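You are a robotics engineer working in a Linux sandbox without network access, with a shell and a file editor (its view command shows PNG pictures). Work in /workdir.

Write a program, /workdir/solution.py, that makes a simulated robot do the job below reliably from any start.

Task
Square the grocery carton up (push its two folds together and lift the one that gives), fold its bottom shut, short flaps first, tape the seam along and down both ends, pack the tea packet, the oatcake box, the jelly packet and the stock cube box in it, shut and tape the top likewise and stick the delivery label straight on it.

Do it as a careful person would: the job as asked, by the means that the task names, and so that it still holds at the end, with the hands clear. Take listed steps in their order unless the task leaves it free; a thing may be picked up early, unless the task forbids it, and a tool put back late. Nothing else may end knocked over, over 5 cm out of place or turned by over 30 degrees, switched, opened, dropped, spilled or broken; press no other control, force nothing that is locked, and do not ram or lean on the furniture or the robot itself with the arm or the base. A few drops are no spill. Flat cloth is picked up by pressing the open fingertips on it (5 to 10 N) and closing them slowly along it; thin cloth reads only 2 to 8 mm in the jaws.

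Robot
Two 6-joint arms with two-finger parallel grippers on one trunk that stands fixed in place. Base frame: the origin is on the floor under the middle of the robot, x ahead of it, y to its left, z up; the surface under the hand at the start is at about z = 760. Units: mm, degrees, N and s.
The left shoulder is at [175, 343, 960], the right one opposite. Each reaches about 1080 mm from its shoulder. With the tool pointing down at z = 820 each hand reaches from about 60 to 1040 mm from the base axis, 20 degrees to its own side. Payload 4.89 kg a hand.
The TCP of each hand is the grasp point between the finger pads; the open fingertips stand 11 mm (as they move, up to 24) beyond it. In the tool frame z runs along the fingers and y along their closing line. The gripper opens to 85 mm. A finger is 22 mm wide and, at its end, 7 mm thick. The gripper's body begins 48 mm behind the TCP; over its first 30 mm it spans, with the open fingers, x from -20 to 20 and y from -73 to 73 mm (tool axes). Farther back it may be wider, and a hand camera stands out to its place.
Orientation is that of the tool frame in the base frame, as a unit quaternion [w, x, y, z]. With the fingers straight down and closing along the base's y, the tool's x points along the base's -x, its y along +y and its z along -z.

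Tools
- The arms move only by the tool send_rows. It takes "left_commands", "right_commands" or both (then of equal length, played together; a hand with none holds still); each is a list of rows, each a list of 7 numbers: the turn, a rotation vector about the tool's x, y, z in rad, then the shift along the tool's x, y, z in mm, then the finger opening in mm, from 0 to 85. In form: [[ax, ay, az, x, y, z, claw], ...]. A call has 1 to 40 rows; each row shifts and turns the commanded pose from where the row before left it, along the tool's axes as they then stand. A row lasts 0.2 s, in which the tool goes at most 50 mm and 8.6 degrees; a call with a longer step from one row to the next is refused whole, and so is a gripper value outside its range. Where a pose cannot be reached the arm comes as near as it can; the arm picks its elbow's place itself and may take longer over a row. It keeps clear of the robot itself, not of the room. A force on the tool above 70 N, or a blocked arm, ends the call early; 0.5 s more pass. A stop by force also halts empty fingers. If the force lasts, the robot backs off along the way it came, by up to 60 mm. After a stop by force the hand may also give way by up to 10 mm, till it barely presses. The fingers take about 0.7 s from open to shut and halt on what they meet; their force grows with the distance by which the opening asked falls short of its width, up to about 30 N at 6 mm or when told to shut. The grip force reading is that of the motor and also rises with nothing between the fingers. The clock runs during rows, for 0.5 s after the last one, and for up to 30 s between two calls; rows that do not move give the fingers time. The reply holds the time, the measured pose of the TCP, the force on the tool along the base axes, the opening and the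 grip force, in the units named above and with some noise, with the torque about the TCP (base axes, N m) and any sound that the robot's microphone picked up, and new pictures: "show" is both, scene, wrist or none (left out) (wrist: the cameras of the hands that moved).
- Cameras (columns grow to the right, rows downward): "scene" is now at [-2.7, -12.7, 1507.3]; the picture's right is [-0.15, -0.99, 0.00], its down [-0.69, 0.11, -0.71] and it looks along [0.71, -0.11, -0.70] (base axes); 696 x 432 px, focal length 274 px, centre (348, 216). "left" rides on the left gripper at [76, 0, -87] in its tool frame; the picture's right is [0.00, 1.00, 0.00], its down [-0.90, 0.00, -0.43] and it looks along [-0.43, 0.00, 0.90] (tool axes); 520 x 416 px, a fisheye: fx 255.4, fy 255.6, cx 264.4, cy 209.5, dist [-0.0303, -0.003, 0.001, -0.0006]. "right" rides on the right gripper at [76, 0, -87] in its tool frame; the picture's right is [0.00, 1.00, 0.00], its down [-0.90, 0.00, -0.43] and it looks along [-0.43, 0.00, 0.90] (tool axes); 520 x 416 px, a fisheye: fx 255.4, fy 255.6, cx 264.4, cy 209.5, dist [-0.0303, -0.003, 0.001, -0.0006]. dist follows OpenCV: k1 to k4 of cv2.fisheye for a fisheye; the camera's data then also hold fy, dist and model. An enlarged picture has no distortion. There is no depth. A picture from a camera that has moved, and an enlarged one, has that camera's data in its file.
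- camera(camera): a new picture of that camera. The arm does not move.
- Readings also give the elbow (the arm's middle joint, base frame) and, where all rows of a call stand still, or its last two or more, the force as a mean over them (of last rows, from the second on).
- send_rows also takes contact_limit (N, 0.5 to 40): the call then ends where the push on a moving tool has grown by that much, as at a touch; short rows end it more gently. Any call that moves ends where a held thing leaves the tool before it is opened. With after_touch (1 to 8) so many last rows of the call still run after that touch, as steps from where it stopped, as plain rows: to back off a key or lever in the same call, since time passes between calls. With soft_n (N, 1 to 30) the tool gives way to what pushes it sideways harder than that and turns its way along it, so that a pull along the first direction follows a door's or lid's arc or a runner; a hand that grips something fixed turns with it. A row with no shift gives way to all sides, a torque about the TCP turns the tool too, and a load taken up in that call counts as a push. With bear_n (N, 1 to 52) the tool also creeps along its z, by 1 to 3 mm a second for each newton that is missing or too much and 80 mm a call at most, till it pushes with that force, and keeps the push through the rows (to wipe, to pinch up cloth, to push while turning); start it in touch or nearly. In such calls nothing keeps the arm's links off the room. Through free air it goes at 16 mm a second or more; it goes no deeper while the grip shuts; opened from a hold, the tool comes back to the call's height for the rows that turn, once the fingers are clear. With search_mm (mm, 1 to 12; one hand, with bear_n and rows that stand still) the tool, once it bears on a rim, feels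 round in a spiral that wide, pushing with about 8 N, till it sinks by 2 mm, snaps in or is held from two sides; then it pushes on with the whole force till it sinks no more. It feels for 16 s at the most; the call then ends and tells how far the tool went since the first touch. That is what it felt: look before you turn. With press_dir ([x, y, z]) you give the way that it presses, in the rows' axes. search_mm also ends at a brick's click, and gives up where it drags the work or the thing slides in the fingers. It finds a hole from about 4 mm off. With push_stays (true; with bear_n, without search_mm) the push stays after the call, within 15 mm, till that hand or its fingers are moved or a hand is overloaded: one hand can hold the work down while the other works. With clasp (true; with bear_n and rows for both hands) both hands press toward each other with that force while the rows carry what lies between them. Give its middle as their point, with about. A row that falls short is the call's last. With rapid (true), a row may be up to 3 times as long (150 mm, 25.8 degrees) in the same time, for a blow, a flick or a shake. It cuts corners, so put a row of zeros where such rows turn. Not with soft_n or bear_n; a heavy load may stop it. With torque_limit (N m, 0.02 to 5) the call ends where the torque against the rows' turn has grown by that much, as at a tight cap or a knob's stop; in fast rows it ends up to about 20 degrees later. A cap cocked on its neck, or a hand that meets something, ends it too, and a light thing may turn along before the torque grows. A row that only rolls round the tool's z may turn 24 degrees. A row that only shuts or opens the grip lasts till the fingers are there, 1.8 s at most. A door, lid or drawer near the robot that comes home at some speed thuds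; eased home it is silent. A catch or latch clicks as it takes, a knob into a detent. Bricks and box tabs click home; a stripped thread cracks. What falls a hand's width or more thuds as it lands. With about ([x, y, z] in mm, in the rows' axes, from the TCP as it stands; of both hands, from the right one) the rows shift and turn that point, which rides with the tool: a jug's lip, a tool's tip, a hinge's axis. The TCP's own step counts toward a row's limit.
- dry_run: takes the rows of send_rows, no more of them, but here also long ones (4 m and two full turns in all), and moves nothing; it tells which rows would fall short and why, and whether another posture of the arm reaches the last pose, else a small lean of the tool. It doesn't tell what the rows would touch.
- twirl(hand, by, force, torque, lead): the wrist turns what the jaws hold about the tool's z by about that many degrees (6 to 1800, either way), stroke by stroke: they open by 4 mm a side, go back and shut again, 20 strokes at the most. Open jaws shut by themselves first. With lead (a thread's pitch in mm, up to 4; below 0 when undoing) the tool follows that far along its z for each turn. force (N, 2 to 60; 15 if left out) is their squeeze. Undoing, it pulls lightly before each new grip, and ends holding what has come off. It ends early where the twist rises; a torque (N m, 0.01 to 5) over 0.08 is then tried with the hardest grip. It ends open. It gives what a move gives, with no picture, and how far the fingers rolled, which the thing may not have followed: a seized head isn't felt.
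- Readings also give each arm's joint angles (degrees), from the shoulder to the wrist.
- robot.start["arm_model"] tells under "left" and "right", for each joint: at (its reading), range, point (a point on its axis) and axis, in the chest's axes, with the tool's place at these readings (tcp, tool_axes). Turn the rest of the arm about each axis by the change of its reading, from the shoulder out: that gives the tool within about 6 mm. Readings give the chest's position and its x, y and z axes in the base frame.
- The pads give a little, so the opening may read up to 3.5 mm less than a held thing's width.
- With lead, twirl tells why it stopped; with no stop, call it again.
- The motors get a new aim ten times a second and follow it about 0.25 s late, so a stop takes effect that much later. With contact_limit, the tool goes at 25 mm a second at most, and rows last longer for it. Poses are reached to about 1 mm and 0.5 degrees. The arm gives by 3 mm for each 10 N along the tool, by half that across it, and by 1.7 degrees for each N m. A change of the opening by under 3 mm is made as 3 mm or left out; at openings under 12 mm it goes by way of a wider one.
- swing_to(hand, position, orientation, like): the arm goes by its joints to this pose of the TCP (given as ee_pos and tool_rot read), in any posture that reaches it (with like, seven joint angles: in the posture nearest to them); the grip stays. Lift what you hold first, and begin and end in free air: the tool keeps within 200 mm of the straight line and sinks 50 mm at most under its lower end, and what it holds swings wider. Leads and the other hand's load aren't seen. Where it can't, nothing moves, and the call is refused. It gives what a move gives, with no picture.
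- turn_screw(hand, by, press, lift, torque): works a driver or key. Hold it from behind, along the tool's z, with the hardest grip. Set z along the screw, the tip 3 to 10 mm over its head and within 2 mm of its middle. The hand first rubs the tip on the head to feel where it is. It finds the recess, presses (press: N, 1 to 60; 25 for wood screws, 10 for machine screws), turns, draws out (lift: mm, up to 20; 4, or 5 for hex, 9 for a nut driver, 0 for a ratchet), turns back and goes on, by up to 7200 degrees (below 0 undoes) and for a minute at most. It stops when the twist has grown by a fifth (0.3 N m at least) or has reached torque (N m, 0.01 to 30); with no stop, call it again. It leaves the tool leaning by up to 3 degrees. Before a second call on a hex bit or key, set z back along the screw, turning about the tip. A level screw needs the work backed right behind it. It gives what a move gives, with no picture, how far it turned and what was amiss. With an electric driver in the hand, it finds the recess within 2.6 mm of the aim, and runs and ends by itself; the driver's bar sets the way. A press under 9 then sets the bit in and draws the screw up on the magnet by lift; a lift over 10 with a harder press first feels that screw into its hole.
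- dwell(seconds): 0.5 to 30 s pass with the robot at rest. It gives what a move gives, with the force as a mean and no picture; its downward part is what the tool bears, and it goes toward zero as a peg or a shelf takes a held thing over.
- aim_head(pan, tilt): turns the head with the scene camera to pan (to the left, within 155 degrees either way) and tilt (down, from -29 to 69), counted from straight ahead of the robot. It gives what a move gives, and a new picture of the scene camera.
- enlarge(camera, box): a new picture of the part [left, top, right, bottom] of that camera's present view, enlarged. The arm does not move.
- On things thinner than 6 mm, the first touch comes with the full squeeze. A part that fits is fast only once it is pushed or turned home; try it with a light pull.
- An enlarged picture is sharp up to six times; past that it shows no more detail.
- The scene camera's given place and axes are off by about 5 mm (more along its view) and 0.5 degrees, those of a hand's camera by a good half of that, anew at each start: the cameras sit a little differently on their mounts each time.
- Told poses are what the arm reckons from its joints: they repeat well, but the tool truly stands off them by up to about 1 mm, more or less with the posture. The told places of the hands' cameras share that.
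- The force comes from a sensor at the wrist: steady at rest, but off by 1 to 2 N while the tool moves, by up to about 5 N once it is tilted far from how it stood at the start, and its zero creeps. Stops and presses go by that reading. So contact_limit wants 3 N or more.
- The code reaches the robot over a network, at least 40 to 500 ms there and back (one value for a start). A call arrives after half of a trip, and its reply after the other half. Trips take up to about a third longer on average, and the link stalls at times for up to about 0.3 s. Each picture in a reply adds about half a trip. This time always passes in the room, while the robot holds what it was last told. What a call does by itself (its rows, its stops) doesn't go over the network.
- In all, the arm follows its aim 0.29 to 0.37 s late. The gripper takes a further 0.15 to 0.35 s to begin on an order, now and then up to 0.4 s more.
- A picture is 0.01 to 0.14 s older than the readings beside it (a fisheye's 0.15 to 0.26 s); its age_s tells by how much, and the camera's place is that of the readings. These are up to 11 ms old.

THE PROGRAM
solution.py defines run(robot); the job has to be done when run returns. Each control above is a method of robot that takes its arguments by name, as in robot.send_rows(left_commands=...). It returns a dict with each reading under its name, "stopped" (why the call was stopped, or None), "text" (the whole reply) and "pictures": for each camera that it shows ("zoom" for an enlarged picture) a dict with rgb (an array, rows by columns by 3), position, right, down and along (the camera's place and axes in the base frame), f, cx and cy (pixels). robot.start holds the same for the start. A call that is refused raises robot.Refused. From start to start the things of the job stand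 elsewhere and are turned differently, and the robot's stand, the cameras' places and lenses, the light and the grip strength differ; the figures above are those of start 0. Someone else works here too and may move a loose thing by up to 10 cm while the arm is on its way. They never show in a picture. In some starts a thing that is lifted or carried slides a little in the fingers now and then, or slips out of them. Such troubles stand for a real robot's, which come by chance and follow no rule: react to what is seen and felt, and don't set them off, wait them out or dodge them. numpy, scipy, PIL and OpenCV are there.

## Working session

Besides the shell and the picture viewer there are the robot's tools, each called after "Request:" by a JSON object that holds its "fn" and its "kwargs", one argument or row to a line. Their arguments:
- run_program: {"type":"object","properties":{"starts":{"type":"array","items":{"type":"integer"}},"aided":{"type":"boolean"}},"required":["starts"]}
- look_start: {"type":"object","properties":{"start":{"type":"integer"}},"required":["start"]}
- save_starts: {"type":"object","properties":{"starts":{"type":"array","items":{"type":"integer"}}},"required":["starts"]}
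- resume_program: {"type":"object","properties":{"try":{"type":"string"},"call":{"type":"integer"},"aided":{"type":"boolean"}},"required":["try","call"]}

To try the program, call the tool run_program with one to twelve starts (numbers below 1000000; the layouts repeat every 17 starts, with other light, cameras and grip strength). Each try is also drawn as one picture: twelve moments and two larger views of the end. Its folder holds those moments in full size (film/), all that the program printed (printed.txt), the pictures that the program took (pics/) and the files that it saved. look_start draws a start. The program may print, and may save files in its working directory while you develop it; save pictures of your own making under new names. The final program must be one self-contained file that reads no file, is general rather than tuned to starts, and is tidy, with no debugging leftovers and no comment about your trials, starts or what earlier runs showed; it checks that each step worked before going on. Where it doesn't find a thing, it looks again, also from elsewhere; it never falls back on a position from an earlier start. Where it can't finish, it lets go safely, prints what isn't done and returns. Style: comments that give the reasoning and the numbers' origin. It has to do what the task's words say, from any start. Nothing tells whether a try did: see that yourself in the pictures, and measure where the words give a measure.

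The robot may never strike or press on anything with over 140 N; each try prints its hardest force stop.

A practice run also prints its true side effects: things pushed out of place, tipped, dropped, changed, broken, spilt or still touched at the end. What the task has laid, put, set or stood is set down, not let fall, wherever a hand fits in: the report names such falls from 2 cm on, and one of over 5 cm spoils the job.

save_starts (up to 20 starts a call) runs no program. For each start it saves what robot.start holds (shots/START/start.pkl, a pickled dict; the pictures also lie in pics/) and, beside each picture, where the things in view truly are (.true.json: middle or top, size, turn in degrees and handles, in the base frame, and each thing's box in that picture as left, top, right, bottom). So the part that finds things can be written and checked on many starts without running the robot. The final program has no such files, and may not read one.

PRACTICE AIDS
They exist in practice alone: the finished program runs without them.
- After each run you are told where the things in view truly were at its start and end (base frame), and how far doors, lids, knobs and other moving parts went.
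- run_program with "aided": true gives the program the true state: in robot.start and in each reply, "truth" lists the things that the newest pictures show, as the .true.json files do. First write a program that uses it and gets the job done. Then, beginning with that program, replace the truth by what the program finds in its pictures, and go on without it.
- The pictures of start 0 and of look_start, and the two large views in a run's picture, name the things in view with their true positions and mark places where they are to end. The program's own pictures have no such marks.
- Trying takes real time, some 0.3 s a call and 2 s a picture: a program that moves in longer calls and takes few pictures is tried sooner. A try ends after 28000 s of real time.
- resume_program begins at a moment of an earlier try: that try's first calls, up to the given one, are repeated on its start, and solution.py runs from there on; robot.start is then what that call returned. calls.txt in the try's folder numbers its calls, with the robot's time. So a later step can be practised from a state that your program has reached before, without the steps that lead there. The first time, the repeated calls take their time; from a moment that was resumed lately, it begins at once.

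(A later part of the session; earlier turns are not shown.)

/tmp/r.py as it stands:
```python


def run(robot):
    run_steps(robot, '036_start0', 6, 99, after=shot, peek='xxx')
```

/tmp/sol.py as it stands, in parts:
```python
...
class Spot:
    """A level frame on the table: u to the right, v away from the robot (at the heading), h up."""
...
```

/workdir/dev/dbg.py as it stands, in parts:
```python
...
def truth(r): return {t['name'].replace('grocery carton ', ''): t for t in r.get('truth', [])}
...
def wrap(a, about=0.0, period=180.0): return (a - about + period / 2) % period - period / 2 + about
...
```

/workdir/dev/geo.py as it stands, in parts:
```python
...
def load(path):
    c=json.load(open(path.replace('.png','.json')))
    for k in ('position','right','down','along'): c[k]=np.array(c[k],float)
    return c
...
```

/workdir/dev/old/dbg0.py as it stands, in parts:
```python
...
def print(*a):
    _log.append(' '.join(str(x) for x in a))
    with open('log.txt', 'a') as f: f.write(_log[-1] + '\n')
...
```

```bash
cd /workdir/dev; cat eyes0.py dbg.py r0.py res.sh mk.sh log.sh
```

```text
CAMERA_AT = vec(76, 0, -87)


class Eyes(Rig):
    def __init__(self, robot):
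        super().__init__(robot)
        self.goods, self.packed = {}, []

    def view(self, hand, target, distance, heading):
        side = vec(cos(heading), sin(heading), 0)
        R = frame(side * sin(10) - UP * cos(10), side)
        pose = target + (UP - side * 0.06) * distance - R @ CAMERA_AT, R, 85
        self.travel(**{hand: [pose]})
        return self.picture(hand)

    def picture(self, hand):
        return self.robot.camera(camera=hand)["pictures"][hand]

    def find_goods(self):
        self.view("left", vec(720, 280, 800), 350, -20); self.true_goods(); self.rest("left")

    def find_good(self, name):
        self.view("left", self.goods[name].at(0, 0, 40), 200, -20); self.true_goods()

    def find_flat(self):
        self.view("right", self.carton.at(85, 0, 7) if hasattr(self, "carton") else vec(750, -40, 767), 350, 30); self.true_tube(); self.rest("right")

    def find_lying(self):
        c = self.carton
        self.view("right", c.at(85 * cos(self.skew), 0, 170 * sin(self.skew)), 280, 30); self.true_tube(); self.rest("right")

    def find_box(self, end, state, hand="left"):
        c = self.carton
        self.rest(*HANDS)
        self.view(hand, c.at(0, 0, MIDDLE[end] + WALL / 2 + {"open": 86, "ajar": 30, "shut": 10}[state]), 190, c.heading); self.true_box()

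    def find_gun(self):
        self.view("right", vec(740, -380, 810), 280, 15); self.true_gun()

    def measure_gun(self):
        self.picture("right"); self.true_gun_in_hand()


import json, pickle, os, sys, time
np.set_printoptions(precision=1, suppress=True, linewidth=250)
def log(*a):
    with open('log.txt', 'a') as f: f.write(' '.join(str(x) for x in a) + '\n')
def fmt(v): return ','.join('%.1f' % x for x in v)
def truth(r): return {t['name'].replace('grocery carton ', ''): t for t in r.get('truth', [])}
def tr(r):
    T = truth(r); out = []
    for n in sorted(T):
        t = T[n]
        if 'now' in t: out.append('%s=%.0f' % (''.join(w[0] for w in n.split()), t['now']))
        elif n == 'inside': out.append('in %s y%s' % (t.get('top'), t.get('yaw')))
    return ' '.join(out)
def caller():
    f = sys._getframe(2); names = []
    while f:
        n = f.f_code.co_name
        if n not in ('send', 'move', 'call', 'together', 'travel', '<lambda>', 'run', 'picture', 'run_steps') and f.f_globals is globals(): names.append('%s:%d' % (n, f.f_lineno))
        f = f.f_back
    return '<'.join(names[:2])
class Counted:
    def __init__(s, robot, n=0): s._r = robot; s.n = n; s.start = robot.start; s.Refused = robot.Refused; s.job = None; s.peek = None; s.box = (270, 120, 420, 240)
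    def __getattr__(s, name):
        f = getattr(s._r, name)
        def call(**kw):
            s.n += 1; r = f(**kw); g = s.job; who = caller()
            line = '%d t%.0f %s' % (s.n, r.get('t', 0), who)
            if r.get('pictures'): s.last = r
            if name == 'send_rows':
                for h in HANDS:
                    F = np.array(r[h + '_ft_force'])
                    if h + '_commands' in kw or np.linalg.norm(F) > 6.5:
                        p = np.array(r[h + '_ee_pos']); e = p - g.aim[h][0]
                        line += ' |%s %s' % (h[0], ','.join('%.0f' % x for x in p)) + (' e' + fmt(e) if np.abs(e).max() > 1.5 else '') + ' F' + fmt(F) + ' w%.0f' % r[h + '_width']
            else:
                line += ' ' + name + ' ' + tr(r)
                for k, p in r['pictures'].items():
                    pickle.dump(dict(pic=p, truth=truth(r), who=who, now={k: v for k, v in g.now.items() if k not in ('pictures', 'truth')}, state=snapshot(g)), open('pic_%03d.pkl' % s.n, 'wb'))
            odd = [l.replace('the force on the tool changed by as much as was asked', 'TOUCH').split('; the commanded')[0][:160] for l in r['text'].splitlines() if not l.startswith(('t:', 'left_', 'right_', 'chest', 'head pan', 'left joints', 'right joints'))]
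            log(line, *(odd if name == 'send_rows' else []))
            if name == 'send_rows' and s.peek and s.peek(who):
                s.n += 1; q = s._r.enlarge(camera='scene', box=list(s.box)); log('   ', s.n, 'peek', tr(q))
            return r
        return call
def snapshot(g):
    def enc(v):
        if isinstance(v, Spot): return ('Spot', v.x, v.y, v.heading)
        if isinstance(v, dict): return {k: enc(x) for k, x in v.items()}
        return v
    return {k: enc(v) for k, v in g.__dict__.items() if k not in ('robot', 'now', 'arm')}
def restore(g, s):
    def dec(v):
        if isinstance(v, tuple) and len(v) == 4 and isinstance(v[0], str) and v[0] == 'Spot': return Spot(*v[1:])
        if isinstance(v, dict): return {k: dec(x) for k, x in v.items()}
        return v
    g.__dict__.update({k: dec(v) for k, v in s.items()})
def shot(g, box=(250, 110, 430, 250)):
    try: return g.robot.enlarge(camera='scene', box=list(box))
    except Exception as e: log('no shot', e)
def wrap(a, about=0.0, period=180.0): return (a - about + period / 2) % period - period / 2 + about
class Truth:
    def true_goods(s):
        for n, t in truth(s.robot.last).items():
            if n in GOODS: s.goods[n] = Spot(*t['centre'][:2], wrap(t['yaw'] + 90))
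    def true_tube(s):
        T = truth(s.robot.last); i = T['inside']; c = Spot(*i['top'][:2], i['yaw'] + 90).moved(v=44.3)
        s.carton = c; s.skew = T['left wall']['now'] if 'left wall' in T else 180 - T['back wall']['now']
    def true_box(s):
        i = truth(s.robot.last)['inside']; s.carton = Spot(*i['top'][:2], wrap(i['yaw'] + 90))
    def true_gun(s):
        t = truth(s.robot.last)['red tape gun']; g = Spot(*t['handles'][0][:2], t['yaw']); s.gun = g.moved(u=33, v=236)
    def true_gun_in_hand(s):
        t = truth(s.robot.last)['red tape gun']; p, R = s.pose('right')
        ce, ha = R.T @ (np.array(t['centre']) - p), R.T @ (np.array(t['handles'][0]) - p)
        d = math.degrees(math.atan2(ce[2] - ha[2], ce[0] - ha[0]))
        Rg = turn([0, 1, 0], -d) @ np.diag([1., -1, -1]); log('gun in hand: delta %.1f handle' % d, ha); ha[1] = 0
        s.gun_in_hand = ha - Rg @ vec(-236, 33, 0), Rg
class Dev(Job, Truth): pass
def run_steps(robot, source=None, first=0, last=99, cls=None, after=None, peek=None):
    c = Counted(robot); c.peek = peek and (lambda who: re.search(peek, who))
    if source:
        s = pickle.load(open('/workdir/runs/%s/ck_%d.pkl' % (source, first), 'rb'))
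        c.start = {**s['start'], **robot.start}; c.n = s['n']
    g = (cls or Dev)(c); c.job = g
    if source: restore(g, s['state'])
    for i, (name, step) in enumerate(g.steps()):
        if i < first: continue
        pickle.dump(dict(n=c.n, state=snapshot(g), start={k: c.start[k] for k in ('arm_model', 'chest position')}), open('ck_%d.pkl' % i, 'wb'))
        log('==== STEP', i, name, 'from call', c.n, 'real %.0f' % (time.time() % 100000))
        if i > last: break
        try: step()
        except Exception as e:
            import traceback; log(traceback.format_exc(limit=-4)); shot(g); return g
        if after: after(g)
        if after and name.startswith('tape'): ends(g)
    return g

def ends(g):
    c = g.carton; top = c_top(g)
    for h in HANDS:
        k = SIDE[h]; g.rest(*HANDS)
        pose = c.tip((k * 200, 0, top + 60), (-k * 0.35, 0, -1), (k, 0, 0), 85)
        g.travel(**{h: [shifted(pose, UP * 60), pose]}); g.picture(h); g.travel(**{h: [shifted(pose, UP * 60)]})
    g.rest(*HANDS)
def c_top(g): return 104 if g.packed else 188
def mid(robot, source, step, n):
    c = Counted(robot); s = pickle.load(open('/workdir/runs/%s/ck_%d.pkl' % (source, step), 'rb'))
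    c.start = {**s['start'], **robot.start}; c.n = n
    g = Dev(c); c.job = g; restore(g, s['state']); g.settle(); g.opening = {h: g.width(h) for h in HANDS}
    return g


def run(robot):
    run_steps(robot, after=shot)
#!/bin/bash
# usage: res.sh RUN first [last]  -> builds solution.py for resuming, prints the call number
cd /workdir/dev; src=$(basename $(ls -d ../runs/$1_*)); printf "\n\ndef run(robot):\n    run_steps(robot, '%s', %s, %s, after=shot, peek='%s')\n" $src $2 ${3:-99} "$4" > /tmp/r.py
./mk.sh core.py ${EYES:-eyes0.py} job.py dbg.py /tmp/r.py; echo $src; grep "STEP $2 " ../runs/$src/log.txt
#!/bin/bash
# usage: mk.sh file...   -> solution.py
cd /workdir/dev; cat "$@" > ../solution.py; python3 -m py_compile ../solution.py
#!/bin/bash
cd /workdir; d=$(ls -d runs/* | sort -V | tail -1); echo $d; cat $d/log.txt | sed 's/inside[^;]*; //; s/  */ /g; s/\[ /[/g; s/\.0\b//g' | tail -${1:-200}; tail -5 $d/printed.txt
```

```bash
cd /workdir; ls runs/038_start0 | head -60; tail -30 runs/038_start0/log.txt; python3 - <<'E'
import pickle,glob
f=sorted(glob.glob('/workdir/runs/038_start0/pic_*.pkl'))
for x in f[-2:]:
    d=pickle.load(open(x,'rb')); print(x,d['who'])
    for k,v in d['truth'].items(): print('  ',k,{a:b for a,b in v.items() if a!='name'})
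E
```

```text
calls.txt
ck_10.pkl
ck_6.pkl
ck_7.pkl
ck_8.pkl
ck_9.pkl
film
film.png
log.txt
pic_094.pkl
pic_097.pkl
pic_104.pkl
pic_143.pkl
pic_148.pkl
pic_151.pkl
pic_155.pkl
pic_159.pkl
pic_184.pkl
pic_187.pkl
pic_190.pkl
pic_201.pkl
pic_203.pkl
pic_206.pkl
pic_216.pkl
pic_218.pkl
pic_219.pkl
pics
printed.txt
solution.py
206 t0 view:300<find_good:309 camera bbf=90 btf=1 bw=91 fbf=90 ftf=0 lbf=90 ltf=0 lw=89 rtf=0
207 t576 pack:711 |l 719,237,846 F-0.2,0.1,0.4 w68
208 t578 touch:264<pack:712 |l 719,237,802 F-0.1,-0.2,0.9 w68
209 t580 grip:259<pack:714 |l 719,237,802 F-0.6,0.0,0.4 w49
210 t582 pack:716 |l 709,239,846 F0.4,-0.1,-1.2 w49
211 t586 pack:720 |l 671,8,1010 F-0.3,-0.1,-1.1 w49
212 t594 touch:264<pack:722 |l 672,8,845 e-0.5,-0.9,4.2 F0.1,0.0,1.1 w49 stopped in row 34 (left hand): TOUCH
213 t596 grip:259<pack:726 |l 671,8,845 F0.0,0.0,0.7 w62
214 t598 pack:727 |l 672,9,1010 F-0.2,-0.6,0.7 w62
215 t601 rest:367<pack:729 |l 560,401,1099 F0.7,-0.1,0.6 w85
216 t0 shot:792 enlarge btf=1 ltf=0 lw=89 rtf=0 rw=89
==== STEP 10 pack the jelly packet from call 216 real 38991
217 t607 view:299<find_box:321 |l 602,-32,1041 F-0.1,-0.8,0.6 w85
218 t0 view:300<find_box:321 camera bbf=90 btf=1 bw=91 ftf=0 lbf=90 ltf=0 lw=89 rbf=90 rtf=0 rw=89
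Traceback (most recent call last):
  File "solution.py", line 355, in <lambda>
    *[("pack the " + name, lambda name=name: self.pack(name)) for name in GOODS],
                                             ~~~~~~~~~^^^^^^
  File "solution.py", line 703, in pack
    self.find_box("top", "open")
    ~~~~~~~~~~~~~^^^^^^^^^^^^^^^
  File "solution.py", line 321, in find_box
    self.view(hand, c.at(0, 0, MIDDLE[end] + WALL / 2 + {"open": 86, "ajar": 30, "shut": 10}[state]), 190, c.heading); self.true_box()
                                                                                                                       ~~~~~~~~~~~~~^^
  File "solution.py", line 803, in true_box
    i = truth(s.robot.last)['inside']; s.carton = Spot(*i['top'][:2], wrap(i['yaw'] + 90))
        ~~~~~~~~~~~~~~~~~~~^^^^^^^^^^
KeyError: 'inside'

219 t0 shot:792 enlarge bbf=90 btf=1 bw=91 ftf=0 lbf=90 ltf=0 lw=89 rbf=90 rtf=0 rw=89
/workdir/runs/038_start0/pic_218.pkl view:300<find_box:321
   grocery carton {'centre': [759.0, -32.0, 812.0], 'size': [240.0, 101.0, 4.0], 'yaw': -90.0, 'tilt': 90, 'foot_top_z': [762.0, 863.0]}
   tea packet {'centre': [672.0, 20.0, 787.0], 'size': [110.0, 52.0, 40.0], 'yaw': -90.0, 'tilt': 0, 'foot_top_z': [767.0, 807.0]}
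   oatcake box {'centre': [672.0, 19.0, 827.0], 'size': [115.0, 50.0, 40.0], 'yaw': -90.0, 'tilt': 0, 'foot_top_z': [807.0, 847.0]}
   jelly packet {'centre': [798.0, 248.0, 778.0], 'size': [85.0, 54.0, 28.0], 'yaw': -90.0, 'tilt': 0, 'foot_top_z': [764.0, 792.0]}
   stock cube box {'centre': [877.0, 246.0, 777.0], 'size': [75.0, 48.0, 26.0], 'yaw': -94.0, 'tilt': 0, 'foot_top_z': [764.0, 790.0]}
   delivery label {'centre': [674.0, -557.0, 835.0], 'size': [76.0, 114.0, 0.0], 'yaw': -94.0, 'tilt': 0, 'foot_top_z': [834.0, 836.0]}
   back top flap {'centre': [586.0, -34.0, 906.0], 'handles': [[586.0, -34.0, 941.0]], 'moves': 'turns', 'axis': [0.01, 1.0, 0.0], 'pivot': [585.0, -34.0, 863.0], 'now': 1.1, 'shut_open': [90.0, 0.0]}
   left top flap {'centre': [673.0, 89.0, 902.0], 'handles': [[673.0, 89.0, 937.0]], 'moves': 'turns', 'axis': [1.0, 0.01, 0.0], 'pivot': [673.0, 89.0, 859.0], 'now': 0.0, 'shut_open': [90.0, 0.0]}
   right top flap {'centre': [671.0, -155.0, 902.0], 'handles': [[671.0, -155.0, 937.0]], 'moves': 'turns', 'axis': [-1.0, -0.01, 0.0], 'pivot': [671.0, -155.0, 859.0], 'now': 0.0, 'shut_open': [90.0, 0.0]}
   front top flap {'centre': [758.0, -32.0, 906.0], 'handles': [[758.0, -32.0, 941.0]], 'moves': 'turns', 'axis': [-0.01, -1.0, 0.0], 'pivot': [759.0, -32.0, 863.0], 'now': 0.1, 'shut_open': [90.0, 0.0]}
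   back wall {'centre': [585.0, -34.0, 812.0], 'moves': 'turns', 'axis': [0.0, 0.0, -1.0], 'pivot': [586.0, -154.0, 812.0], 'now': 91.2, 'shut_open': [90.0, 0.0]}
   left wall {'centre': [673.0, 89.0, 812.0], 'moves': 'turns', 'axis': [0.0, 0.0, -1.0], 'pivot': [588.0, 86.0, 812.0], 'now': 88.8, 'shut_open': [90.0, 0.0]}
   right wall {'centre': [671.0, -155.0, 812.0], 'moves': 'turns', 'axis': [0.0, 0.0, -1.0], 'pivot': [756.0, -152.0, 812.0], 'now': 88.8, 'shut_open': [90.0, 0.0]}
   back bottom flap {'centre': [628.0, -34.0, 762.0], 'handles': [[663.0, -74.0, 762.0]], 'moves': 'turns', 'axis': [-0.01, -1.0, 0.0], 'pivot': [585.0, -34.0, 762.0], 'now': 90.1, 'shut_open': [90.0, 0.0]}
   right bottom flap {'centre': [670.0, -112.0, 765.0], 'handles': [[697.0, -77.0, 765.0]], 'moves': 'turns', 'axis': [1.0, 0.01, 0.0], 'pivot': [671.0, -155.0, 766.0], 'now': 89.8, 'shut_open': [90.0, 0.0]}
   left bottom flap {'centre': [673.0, 46.0, 765.0], 'handles': [[646.0, 11.0, 765.0]], 'moves': 'turns', 'axis': [-1.0, -0.01, 0.0], 'pivot': [673.0, 89.0, 766.0], 'now': 89.8, 'shut_open': [90.0, 0.0]}
/workdir/runs/038_start0/pic_219.pkl shot:792
   grocery carton {'centre': [759.0, -32.0, 812.0], 'size': [240.0, 101.0, 4.0], 'yaw': -90.0, 'tilt': 90, 'foot_top_z': [762.0, 863.0]}
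   tea packet {'centre': [672.0, 20.0, 787.0], 'size': [110.0, 52.0, 40.0], 'yaw': -90.0, 'tilt': 0, 'foot_top_z': [767.0, 807.0]}
   oatcake box {'centre': [672.0, 19.0, 827.0], 'size': [115.0, 50.0, 40.0], 'yaw': -90.0, 'tilt': 0, 'foot_top_z': [807.0, 847.0]}
   jelly packet {'centre': [798.0, 248.0, 778.0], 'size': [85.0, 54.0, 28.0], 'yaw': -90.0, 'tilt': 0, 'foot_top_z': [764.0, 792.0]}
   stock cube box {'centre': [877.0, 246.0, 777.0], 'size': [75.0, 48.0, 26.0], 'yaw': -94.0, 'tilt': 0, 'foot_top_z': [764.0, 790.0]}
   delivery label {'centre': [674.0, -557.0, 835.0], 'size': [76.0, 114.0, 0.0], 'yaw': -94.0, 'tilt': 0, 'foot_top_z': [834.0, 836.0]}
   back top flap {'centre': [586.0, -34.0, 906.0], 'handles': [[586.0, -34.0, 941.0]], 'moves': 'turns', 'axis': [0.01, 1.0, 0.0], 'pivot': [585.0, -34.0, 863.0], 'now': 1.1, 'shut_open': [90.0, 0.0]}
   left top flap {'centre': [673.0, 89.0, 902.0], 'handles': [[673.0, 89.0, 937.0]], 'moves': 'turns', 'axis': [1.0, 0.01, 0.0], 'pivot': [673.0, 89.0, 859.0], 'now': 0.0, 'shut_open': [90.0, 0.0]}
   right top flap {'centre': [671.0, -155.0, 902.0], 'handles': [[671.0, -155.0, 937.0]], 'moves': 'turns', 'axis': [-1.0, -0.01, 0.0], 'pivot': [671.0, -155.0, 859.0], 'now': 0.0, 'shut_open': [90.0, 0.0]}
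   front top flap {'centre': [758.0, -32.0, 906.0], 'handles': [[758.0, -32.0, 941.0]], 'moves': 'turns', 'axis': [-0.01, -1.0, 0.0], 'pivot': [759.0, -32.0, 863.0], 'now': 0.1, 'shut_open': [90.0, 0.0]}
   back wall {'centre': [585.0, -34.0, 812.0], 'moves': 'turns', 'axis': [0.0, 0.0, -1.0], 'pivot': [586.0, -154.0, 812.0], 'now': 91.2, 'shut_open': [90.0, 0.0]}
   left wall {'centre': [673.0, 89.0, 812.0], 'moves': 'turns', 'axis': [0.0, 0.0, -1.0], 'pivot': [588.0, 86.0, 812.0], 'now': 88.8, 'shut_open': [90.0, 0.0]}
   right wall {'centre': [671.0, -155.0, 812.0], 'moves': 'turns', 'axis': [0.0, 0.0, -1.0], 'pivot': [756.0, -152.0, 812.0], 'now': 88.8, 'shut_open': [90.0, 0.0]}
   back bottom flap {'centre': [628.0, -34.0, 762.0], 'handles': [[663.0, -74.0, 762.0]], 'moves': 'turns', 'axis': [-0.01, -1.0, 0.0], 'pivot': [585.0, -34.0, 762.0], 'now': 90.1, 'shut_open': [90.0, 0.0]}
   right bottom flap {'centre': [670.0, -112.0, 765.0], 'handles': [[697.0, -77.0, 765.0]], 'moves': 'turns', 'axis': [1.0, 0.01, 0.0], 'pivot': [671.0, -155.0, 766.0], 'now': 89.8, 'shut_open': [90.0, 0.0]}
   left bottom flap {'centre': [673.0, 46.0, 765.0], 'handles': [[646.0, 11.0, 765.0]], 'moves': 'turns', 'axis': [-1.0, -0.01, 0.0], 'pivot': [673.0, 89.0, 766.0], 'now': 89.8, 'shut_open': [90.0, 0.0]}
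```

```bash
cd /workdir/dev; python3 - <<'E'
import re
s=open('dbg.py').read()
old="""        i = truth(s.robot.last)['inside']; s.carton = Spot(*i['top'][:2], wrap(i['yaw'] + 90))
"""
new="""        s.carton = box_truth(truth(s.robot.last))
"""
assert old in s
s=s.replace(old,new)
s=s.replace("class Truth:","""def box_truth(T):
    for k in ('top flap', 'bottom flap', 'wall'):
        if 'left ' + k in T and 'right ' + k in T:
            key = 'centre' if k == 'wall' else 'pivot'
            a, b = np.array(T['left ' + k][key]), np.array(T['right ' + k][key]); d = a - b
            return Spot(*((a + b) / 2)[:2], wrap(math.degrees(math.atan2(d[1], d[0])) - 90))
    for k in ('top flap', 'bottom flap'):
        if 'front ' + k in T and 'back ' + k in T:
            a, b = np.array(T['front ' + k]['pivot']), np.array(T['back ' + k]['pivot']); d = a - b
            return Spot(*((a + b) / 2)[:2], wrap(math.degrees(math.atan2(d[1], d[0]))))
    i = T['inside']; return Spot(*i['top'][:2], wrap(i['yaw'] + 90))
class Truth:""")
open('dbg.py','w').write(s)
E
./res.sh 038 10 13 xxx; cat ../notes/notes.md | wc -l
```

```text
038_start0
==== STEP 10 pack the jelly packet from call 216 real 38991
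55
```

Request:
{"fn": "resume_program", "kwargs": {
  "try": "038_start0",
  "call": 216,
  "aided": true
}}

```text
start 0: the program ran to its end; ended at 817 s after 67 calls; force stops 0; side effects: none; picture: runs/039_start0/film.png
truly, at the start (base frame, mm): tea packet middle [640.0, 247.0, 784.0], turned -88.0 degrees; grocery carton inside top [706.0, 19.0, 848.0], turned -96.0 degrees; oatcake box middle [719.0, 247.0, 784.0], turned -92.0 degrees; jelly packet middle [798.0, 246.0, 778.0], turned -89.0 degrees; stock cube box middle [877.0, 245.0, 777.0], turned -93.0 degrees; delivery label middle [674.0, -557.0, 835.0], turned -94.0 degrees; grocery carton right bottom flap middle [641.0, -180.0, 765.0], turned to -0.0 degrees (shut 90.0, open 0.0); grocery carton back bottom flap middle [640.0, -145.0, 772.0], turned to 0.0 degrees (shut 90.0, open 0.0); grocery carton back wall middle [734.0, -154.0, 772.0], turned to 178.0 degrees (shut 90.0, open 0.0); red tape gun middle [758.0, -397.0, 789.0], turned -1.0 degrees; grocery carton back top flap middle [827.0, -163.0, 772.0], turned to 0.0 degrees (shut 90.0, open 0.0); label feeder middle [700.0, -559.0, 797.0], turned -94.0 degrees; grocery carton front bottom flap middle [657.0, 24.0, 762.0], turned to 0.0 degrees (shut 90.0, open 0.0); grocery carton left bottom flap middle [664.0, 59.0, 769.0], turned to 0.0 degrees (shut 90.0, open 0.0); grocery carton left wall middle [754.0, 50.0, 769.0], turned to 2.0 degrees (shut 90.0, open 0.0)
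truly, at the end (base frame, mm): grocery carton middle [775.0, 2.0, 812.0], turned -63.0 degrees; oatcake box middle [675.0, 6.0, 827.0], turned -62.0 degrees; jelly packet middle [726.0, -96.0, 781.0], turned -63.0 degrees; stock cube box middle [727.0, -94.0, 808.0], turned -63.0 degrees; delivery label middle [674.0, -557.0, 835.0], turned -94.0 degrees; grocery carton right top flap middle [733.0, -110.0, 860.0], turned to 88.2 degrees (shut 90.0, open 0.0); grocery carton left top flap middle [663.0, 31.0, 861.0], turned to 87.8 degrees (shut 90.0, open 0.0); grocery carton back top flap middle [652.0, -65.0, 890.0], turned to 52.1 degrees (shut 90.0, open 0.0); grocery carton front top flap middle [748.0, -12.0, 894.0], turned to 44.1 degrees (shut 90.0, open 0.0); grocery carton left wall middle [642.0, 69.0, 812.0], turned to 88.9 degrees (shut 90.0, open 0.0); grocery carton right wall middle [754.0, -148.0, 812.0], turned to 88.9 degrees (shut 90.0, open 0.0); grocery carton back wall middle [622.0, -80.0, 812.0], turned to 91.1 degrees (shut 90.0, open 0.0); grocery carton right bottom flap middle [733.0, -110.0, 765.0], turned to 89.7 degrees (shut 90.0, open 0.0); grocery carton left bottom flap middle [663.0, 31.0, 765.0], turned to 89.7 degrees (shut 90.0, open 0.0); grocery tray middle [751.0, 249.0, 766.0], turned -91.0 degrees; grocery carton back bottom flap middle [660.0, -61.0, 762.0], turned to 90.0 degrees (shut 90.0, open 0.0)
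truly, parts that move: grocery carton right bottom flap turns from 90 (shut) to 0 (open) degrees: -0 at the start, -0 to 90 on the way, 89.7 at the end; grocery carton back bottom flap turns from 90 (shut) to 0 (open) degrees: 0 at the start, 0 to 90.3 on the way, 90 at the end; grocery carton back wall turns from 90 (shut) to 0 (open) degrees: 178 at the start, 91.1 to 178 on the way, 91.1 at the end; grocery carton back top flap turns from 90 (shut) to 0 (open) degrees: 0 at the start, 0 to 90 on the way, 52.1 at the end; grocery carton front bottom flap turns from 90 (shut) to 0 (open) degrees: 0 at the start, 0 to 90.3 on the way, 90 at the end; grocery carton left bottom flap turns from 90 (shut) to 0 (open) degrees: 0 at the start, 0 to 90 on the way, 89.7 at the end; grocery carton left wall turns from 90 (shut) to 0 (open) degrees: 2 at the start, 2 to 88.9 on the way, 88.9 at the end; grocery carton right wall turns from 90 (shut) to 0 (open) degrees: 88.8 at the start, 88.7 to 88.9 on the way, 88.9 at the end
```

View /workdir/runs/039_start0/film.png

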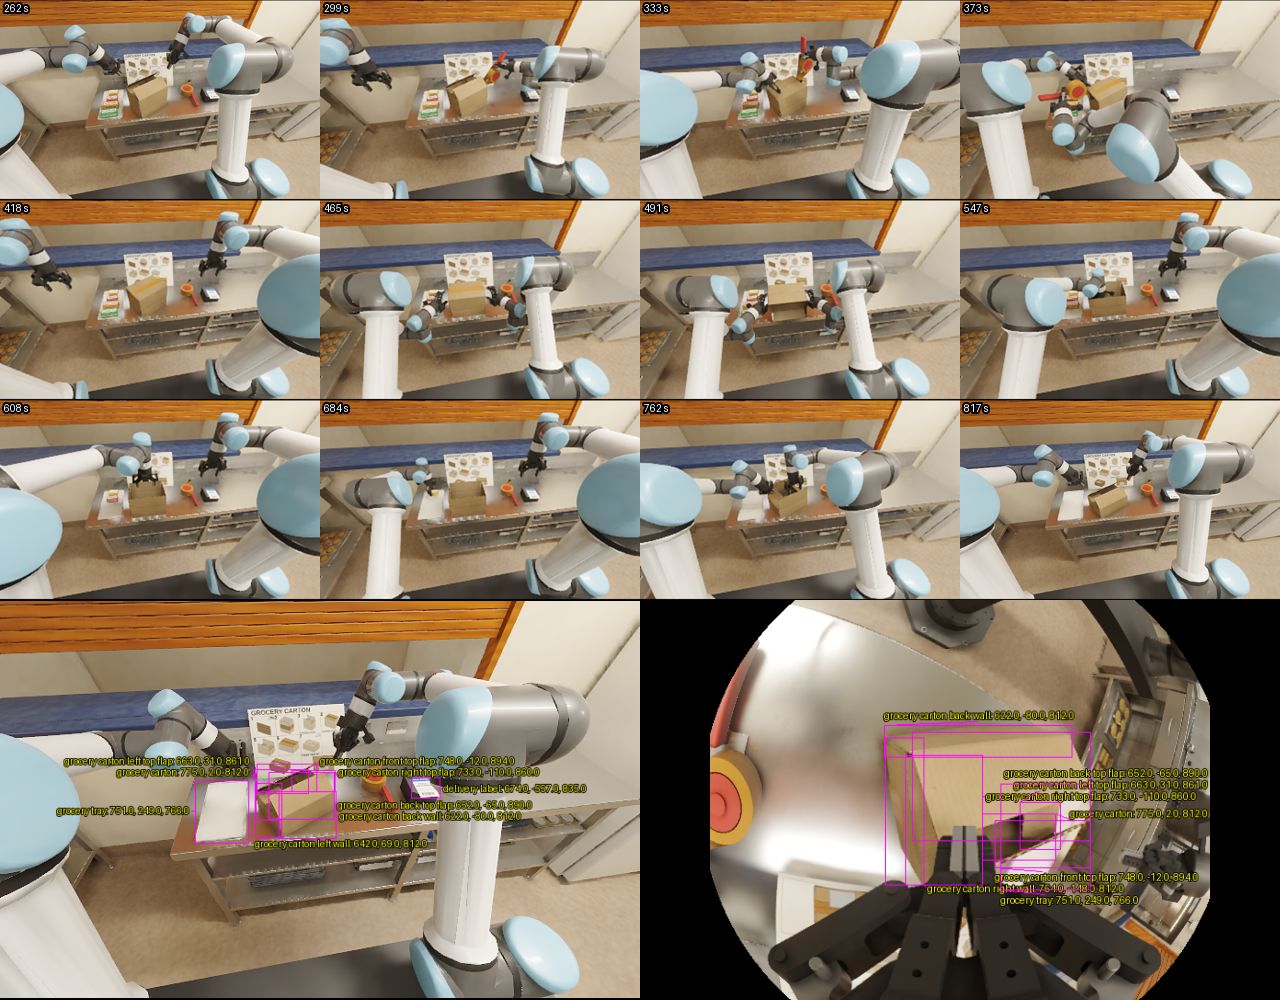

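```bash
cd /workdir; dev/log.sh 80 | cut -c1-170 | grep -v "view:\|rest:"
```

```text
runs/039_start0
==== STEP 10 pack the jelly packet from call 216 real 40110
222 t628 pack:711 |l 798,261,832 F-0.4,-0.5,0.4 w72
223 t630 touch:264<pack:712 |l 799,261,788 F-0.2,-0.3,0.8 w72
224 t632 grip:259<pack:714 |l 798,260,788 F0.1,-0.4,0.5 w54
225 t634 pack:716 |l 789,261,833 F0.1,-0.2,-1.3 w54
226 t639 pack:720 |l 669,-83,996 e-1.7,-0.3,-0.1 F-0.1,-0.3,-0.7 w54
227 t647 touch:264<pack:722 |l 669,-83,796 F0.1,-0.2,-0.4 w54
228 t648 touch:264<pack:722 |l 669,-83,792 e-1.6,0.1,3.6 F-0.2,-0.5,0.9 w54 stopped in row 2 (left hand): TOUCH
229 t650 grip:259<pack:726 |l 669,-83,792 F-0.2,-0.8,0.4 w66
230 t653 pack:727 |l 670,-82,997 F-0.2,0.1,0.2 w66
232 t0 shot:792 enlarge btf=1 ltf=0 lw=89 rtf=0 rw=89
==== STEP 11 pack the stock cube box from call 232 real 40165
238 t681 pack:711 |l 877,259,831 F-0.2,-0.4,0 w66
239 t684 touch:264<pack:712 |l 878,258,789 F-0.2,-0.9,2.5 w66
240 t686 grip:259<pack:714 |l 879,258,792 e1.2,0.5,4.1 F2.5,-0.5,7.3 w47
241 t688 pack:716 |l 867,259,832 F0.3,0.3,-1 w47
242 t692 pack:720 |l 670,-83,997 F0.5,-0.2,-0.4 w47
243 t700 touch:264<pack:722 |l 671,-83,826 e0.4,-0,10.5 F0.2,-0.4,-0.4 w47 stopped in row 37 (left hand): TOUCH
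244 t702 grip:259<pack:726 |l 671,-83,826 F0,-0.4,0.2 w60
245 t704 pack:727 |l 669,-84,996 F0.3,0,0.2 w60
247 t0 shot:792 enlarge btf=1 ltf=0 lw=89 rtf=0 rw=89
==== STEP 12 set it from call 247 real 40214
250 t719 clasp_and_carry:527<bring_to_work:540 |l 671,123,820 F0.8,0,2.3 w70 |r 668,-189,820 F-0.8,-0.5,1.8 w70
251 t721 clasp_and_carry:529<bring_to_work:540 |l 671,108,821 e0.7,8.5,0.4 F1.9,2.2,2 w70 |r 668,-175,820 e0.7,-8.7,-0 F-0.3,-1.5,1.9 w70 stopped in row 10 (left hand): T
252 t723 clasp_and_carry:533<bring_to_work:540 |l 671,108,820 e0.6,1.6,-0 F3.8,5.6,3.2 w71 |r 668,-174,820 e0.1,-2.1,-0.2 F-2.3,-7,2 w71
253 t724 carry:474<clasp_and_carry:534 |l 670,108,830 e-0.4,1.8,-1.9 F2.3,6.1,-0.3 w70 |r 667,-174,831 e-0.4,-2.2,-1.4 F-2.1,-6.3,-1.6 w71
254 t727 carry:475<clasp_and_carry:534 |l 628,85,831 F-1.6,5.2,4.9 w71 |r 760,-164,832 e0.6,-2.2,1.5 F0.7,-5.5,2.1 w71
255 t728 carry:476<clasp_and_carry:534 |l 628,85,828 e-0.9,1.6,15.5 F0.4,2.2,1.1 w70 |r 760,-164,830 e0.7,-2.4,17.4 F1.8,-3.7,0.3 w70 stopped in row 4 (right hand): TOUCH
256 t729 clasp_and_carry:536<bring_to_work:540 |l 622,96,829 e0.9,-2,1.4 F1.1,-1,2.3 w70 |r 767,-175,830 e-0.5,2.1,0 F-0.3,-0.1,1.3 w70
257 t732 clasp_and_carry:537<bring_to_work:540 |l 562,109,1051 F0.7,-1.7,1.8 w70 |r 744,-230,1049 e1.3,2.2,-0.8 F-0.6,-0.4,1.5 w70
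258 t0 shot:792 enlarge btf=1 bw=91 ftf=0 lbf=90 ltf=0 lw=89 rbf=90 rtf=0 rw=89
==== STEP 13 fold the top flaps from call 258 real 40240
262 t748 fold_flaps:582 |l 625,100,943 F1.1,-0.2,1.8 w60 |r 766,-177,943 F-0.3,-0.3,0.7 w60
263 t754 fold_flaps:585 |l 669,17,876 e0.5,0.3,1.7 F1,1.7,4.9 w60 |r 725,-94,877 e0.7,-0.4,2.2 F0.1,-0.9,4.4 w61
264 t757 fold_flaps:587 |l 652,49,935 F0.3,-0.3,1.5 w60 |r 740,-125,936 F-0.1,-0.2,0.5 w60
265 t758 fold_flaps:588 |l 646,61,1010 F0.6,-0.2,1 w60 |r 746,-139,1011 F0.4,0,0.2 w60
266 t762 fold_flaps:590 |l 684,73,929 F0.6,-0.1,3 w0 |r 674,-96,928 F0.7,-0.1,-0.8 w85
267 t768 fold_flaps:592 |l 698,47,882 F1,-0.7,5 w0 |r 654,-60,872 F1.1,-0.4,1.5 w85
268 t770 fold_flaps:594 |l 674,92,997 F1,0.1,2.1 w0
269 t775 fold_flaps:595 |l 699,149,924 F1,-0.4,4.2 w36
270 t777 fold_flaps:596 |l 726,95,925 F0.9,0.2,4 w36
271 t779 grip:259<fold_flaps:597 |l 726,95,925 F2.4,1.2,3.8 w4
272 t782 fold_flaps:600 |l 680,72,898 F-1,3.9,6.4 w4
273 t784 fold_flaps:601 |l 680,72,898 F-0.9,0.5,7.2 w4 |r 663,-77,991 F0.8,0.2,-1.2 w85
274 t788 press_down:605<fold_flaps:609 |l 680,71,898 F-1.2,0,7.8 w4 |r 625,-150,957 F0,-0.3,1.1 w0
275 t795 press_down:606<fold_flaps:609 |l 681,71,898 F1.8,1,6.4 w4 |r 701,-111,886 e0,0.5,3.1 F-1.2,-0.8,7.9 w0
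276 t798 fold_flaps:610 |l 701,82,918 F0.3,2.2,4.3 w4 |r 701,-111,886 e0.1,0.5,3.1 F-1.1,-1.1,8 w0
277 t799 grip:259<fold_flaps:611 |l 700,81,918 F0.9,-0.9,4 w30 |r 701,-111,886 e0.1,0.5,3.1 F-1.1,-0.6,8.2 w0
278 t802 fold_flaps:612 |l 674,135,988 F1,-0.8,3.4 w30 |r 701,-111,886 e0.1,0.5,3.1 F-0.4,-1.1,7.4 w0
279 t806 press_down:605<fold_flaps:613 |l 741,60,957 F0.7,0.2,2.3 w0 |r 701,-111,886 e0.1,0.5,3.1 F-1,-0.5,7.9 w0
280 t814 press_down:606<fold_flaps:613 |l 691,35,887 e-0.4,0.7,3.6 F3.9,2,8.1 w0 |r 701,-111,886 e0.1,0.5,3.1 F-0.9,-0.7,8.1 w0
281 t816 fold_flaps:614 |l 723,51,947 F1,-0.5,2 w0 |r 668,-128,947 F0.1,0.3,0.8 w0
282 t817 fold_flaps:615 |l 687,123,1007 F1.3,0.4,2.5 w0 |r 704,-199,1007 F0.3,0.5,0.8 w0
283 t0 shot:792 enlarge btf=52 bw=91 ftf=44 lbf=90 ltf=88 lw=89 rbf=90 rtf=88 rw=89
==== STEP 14 tape the top from call 283 real 40359
```

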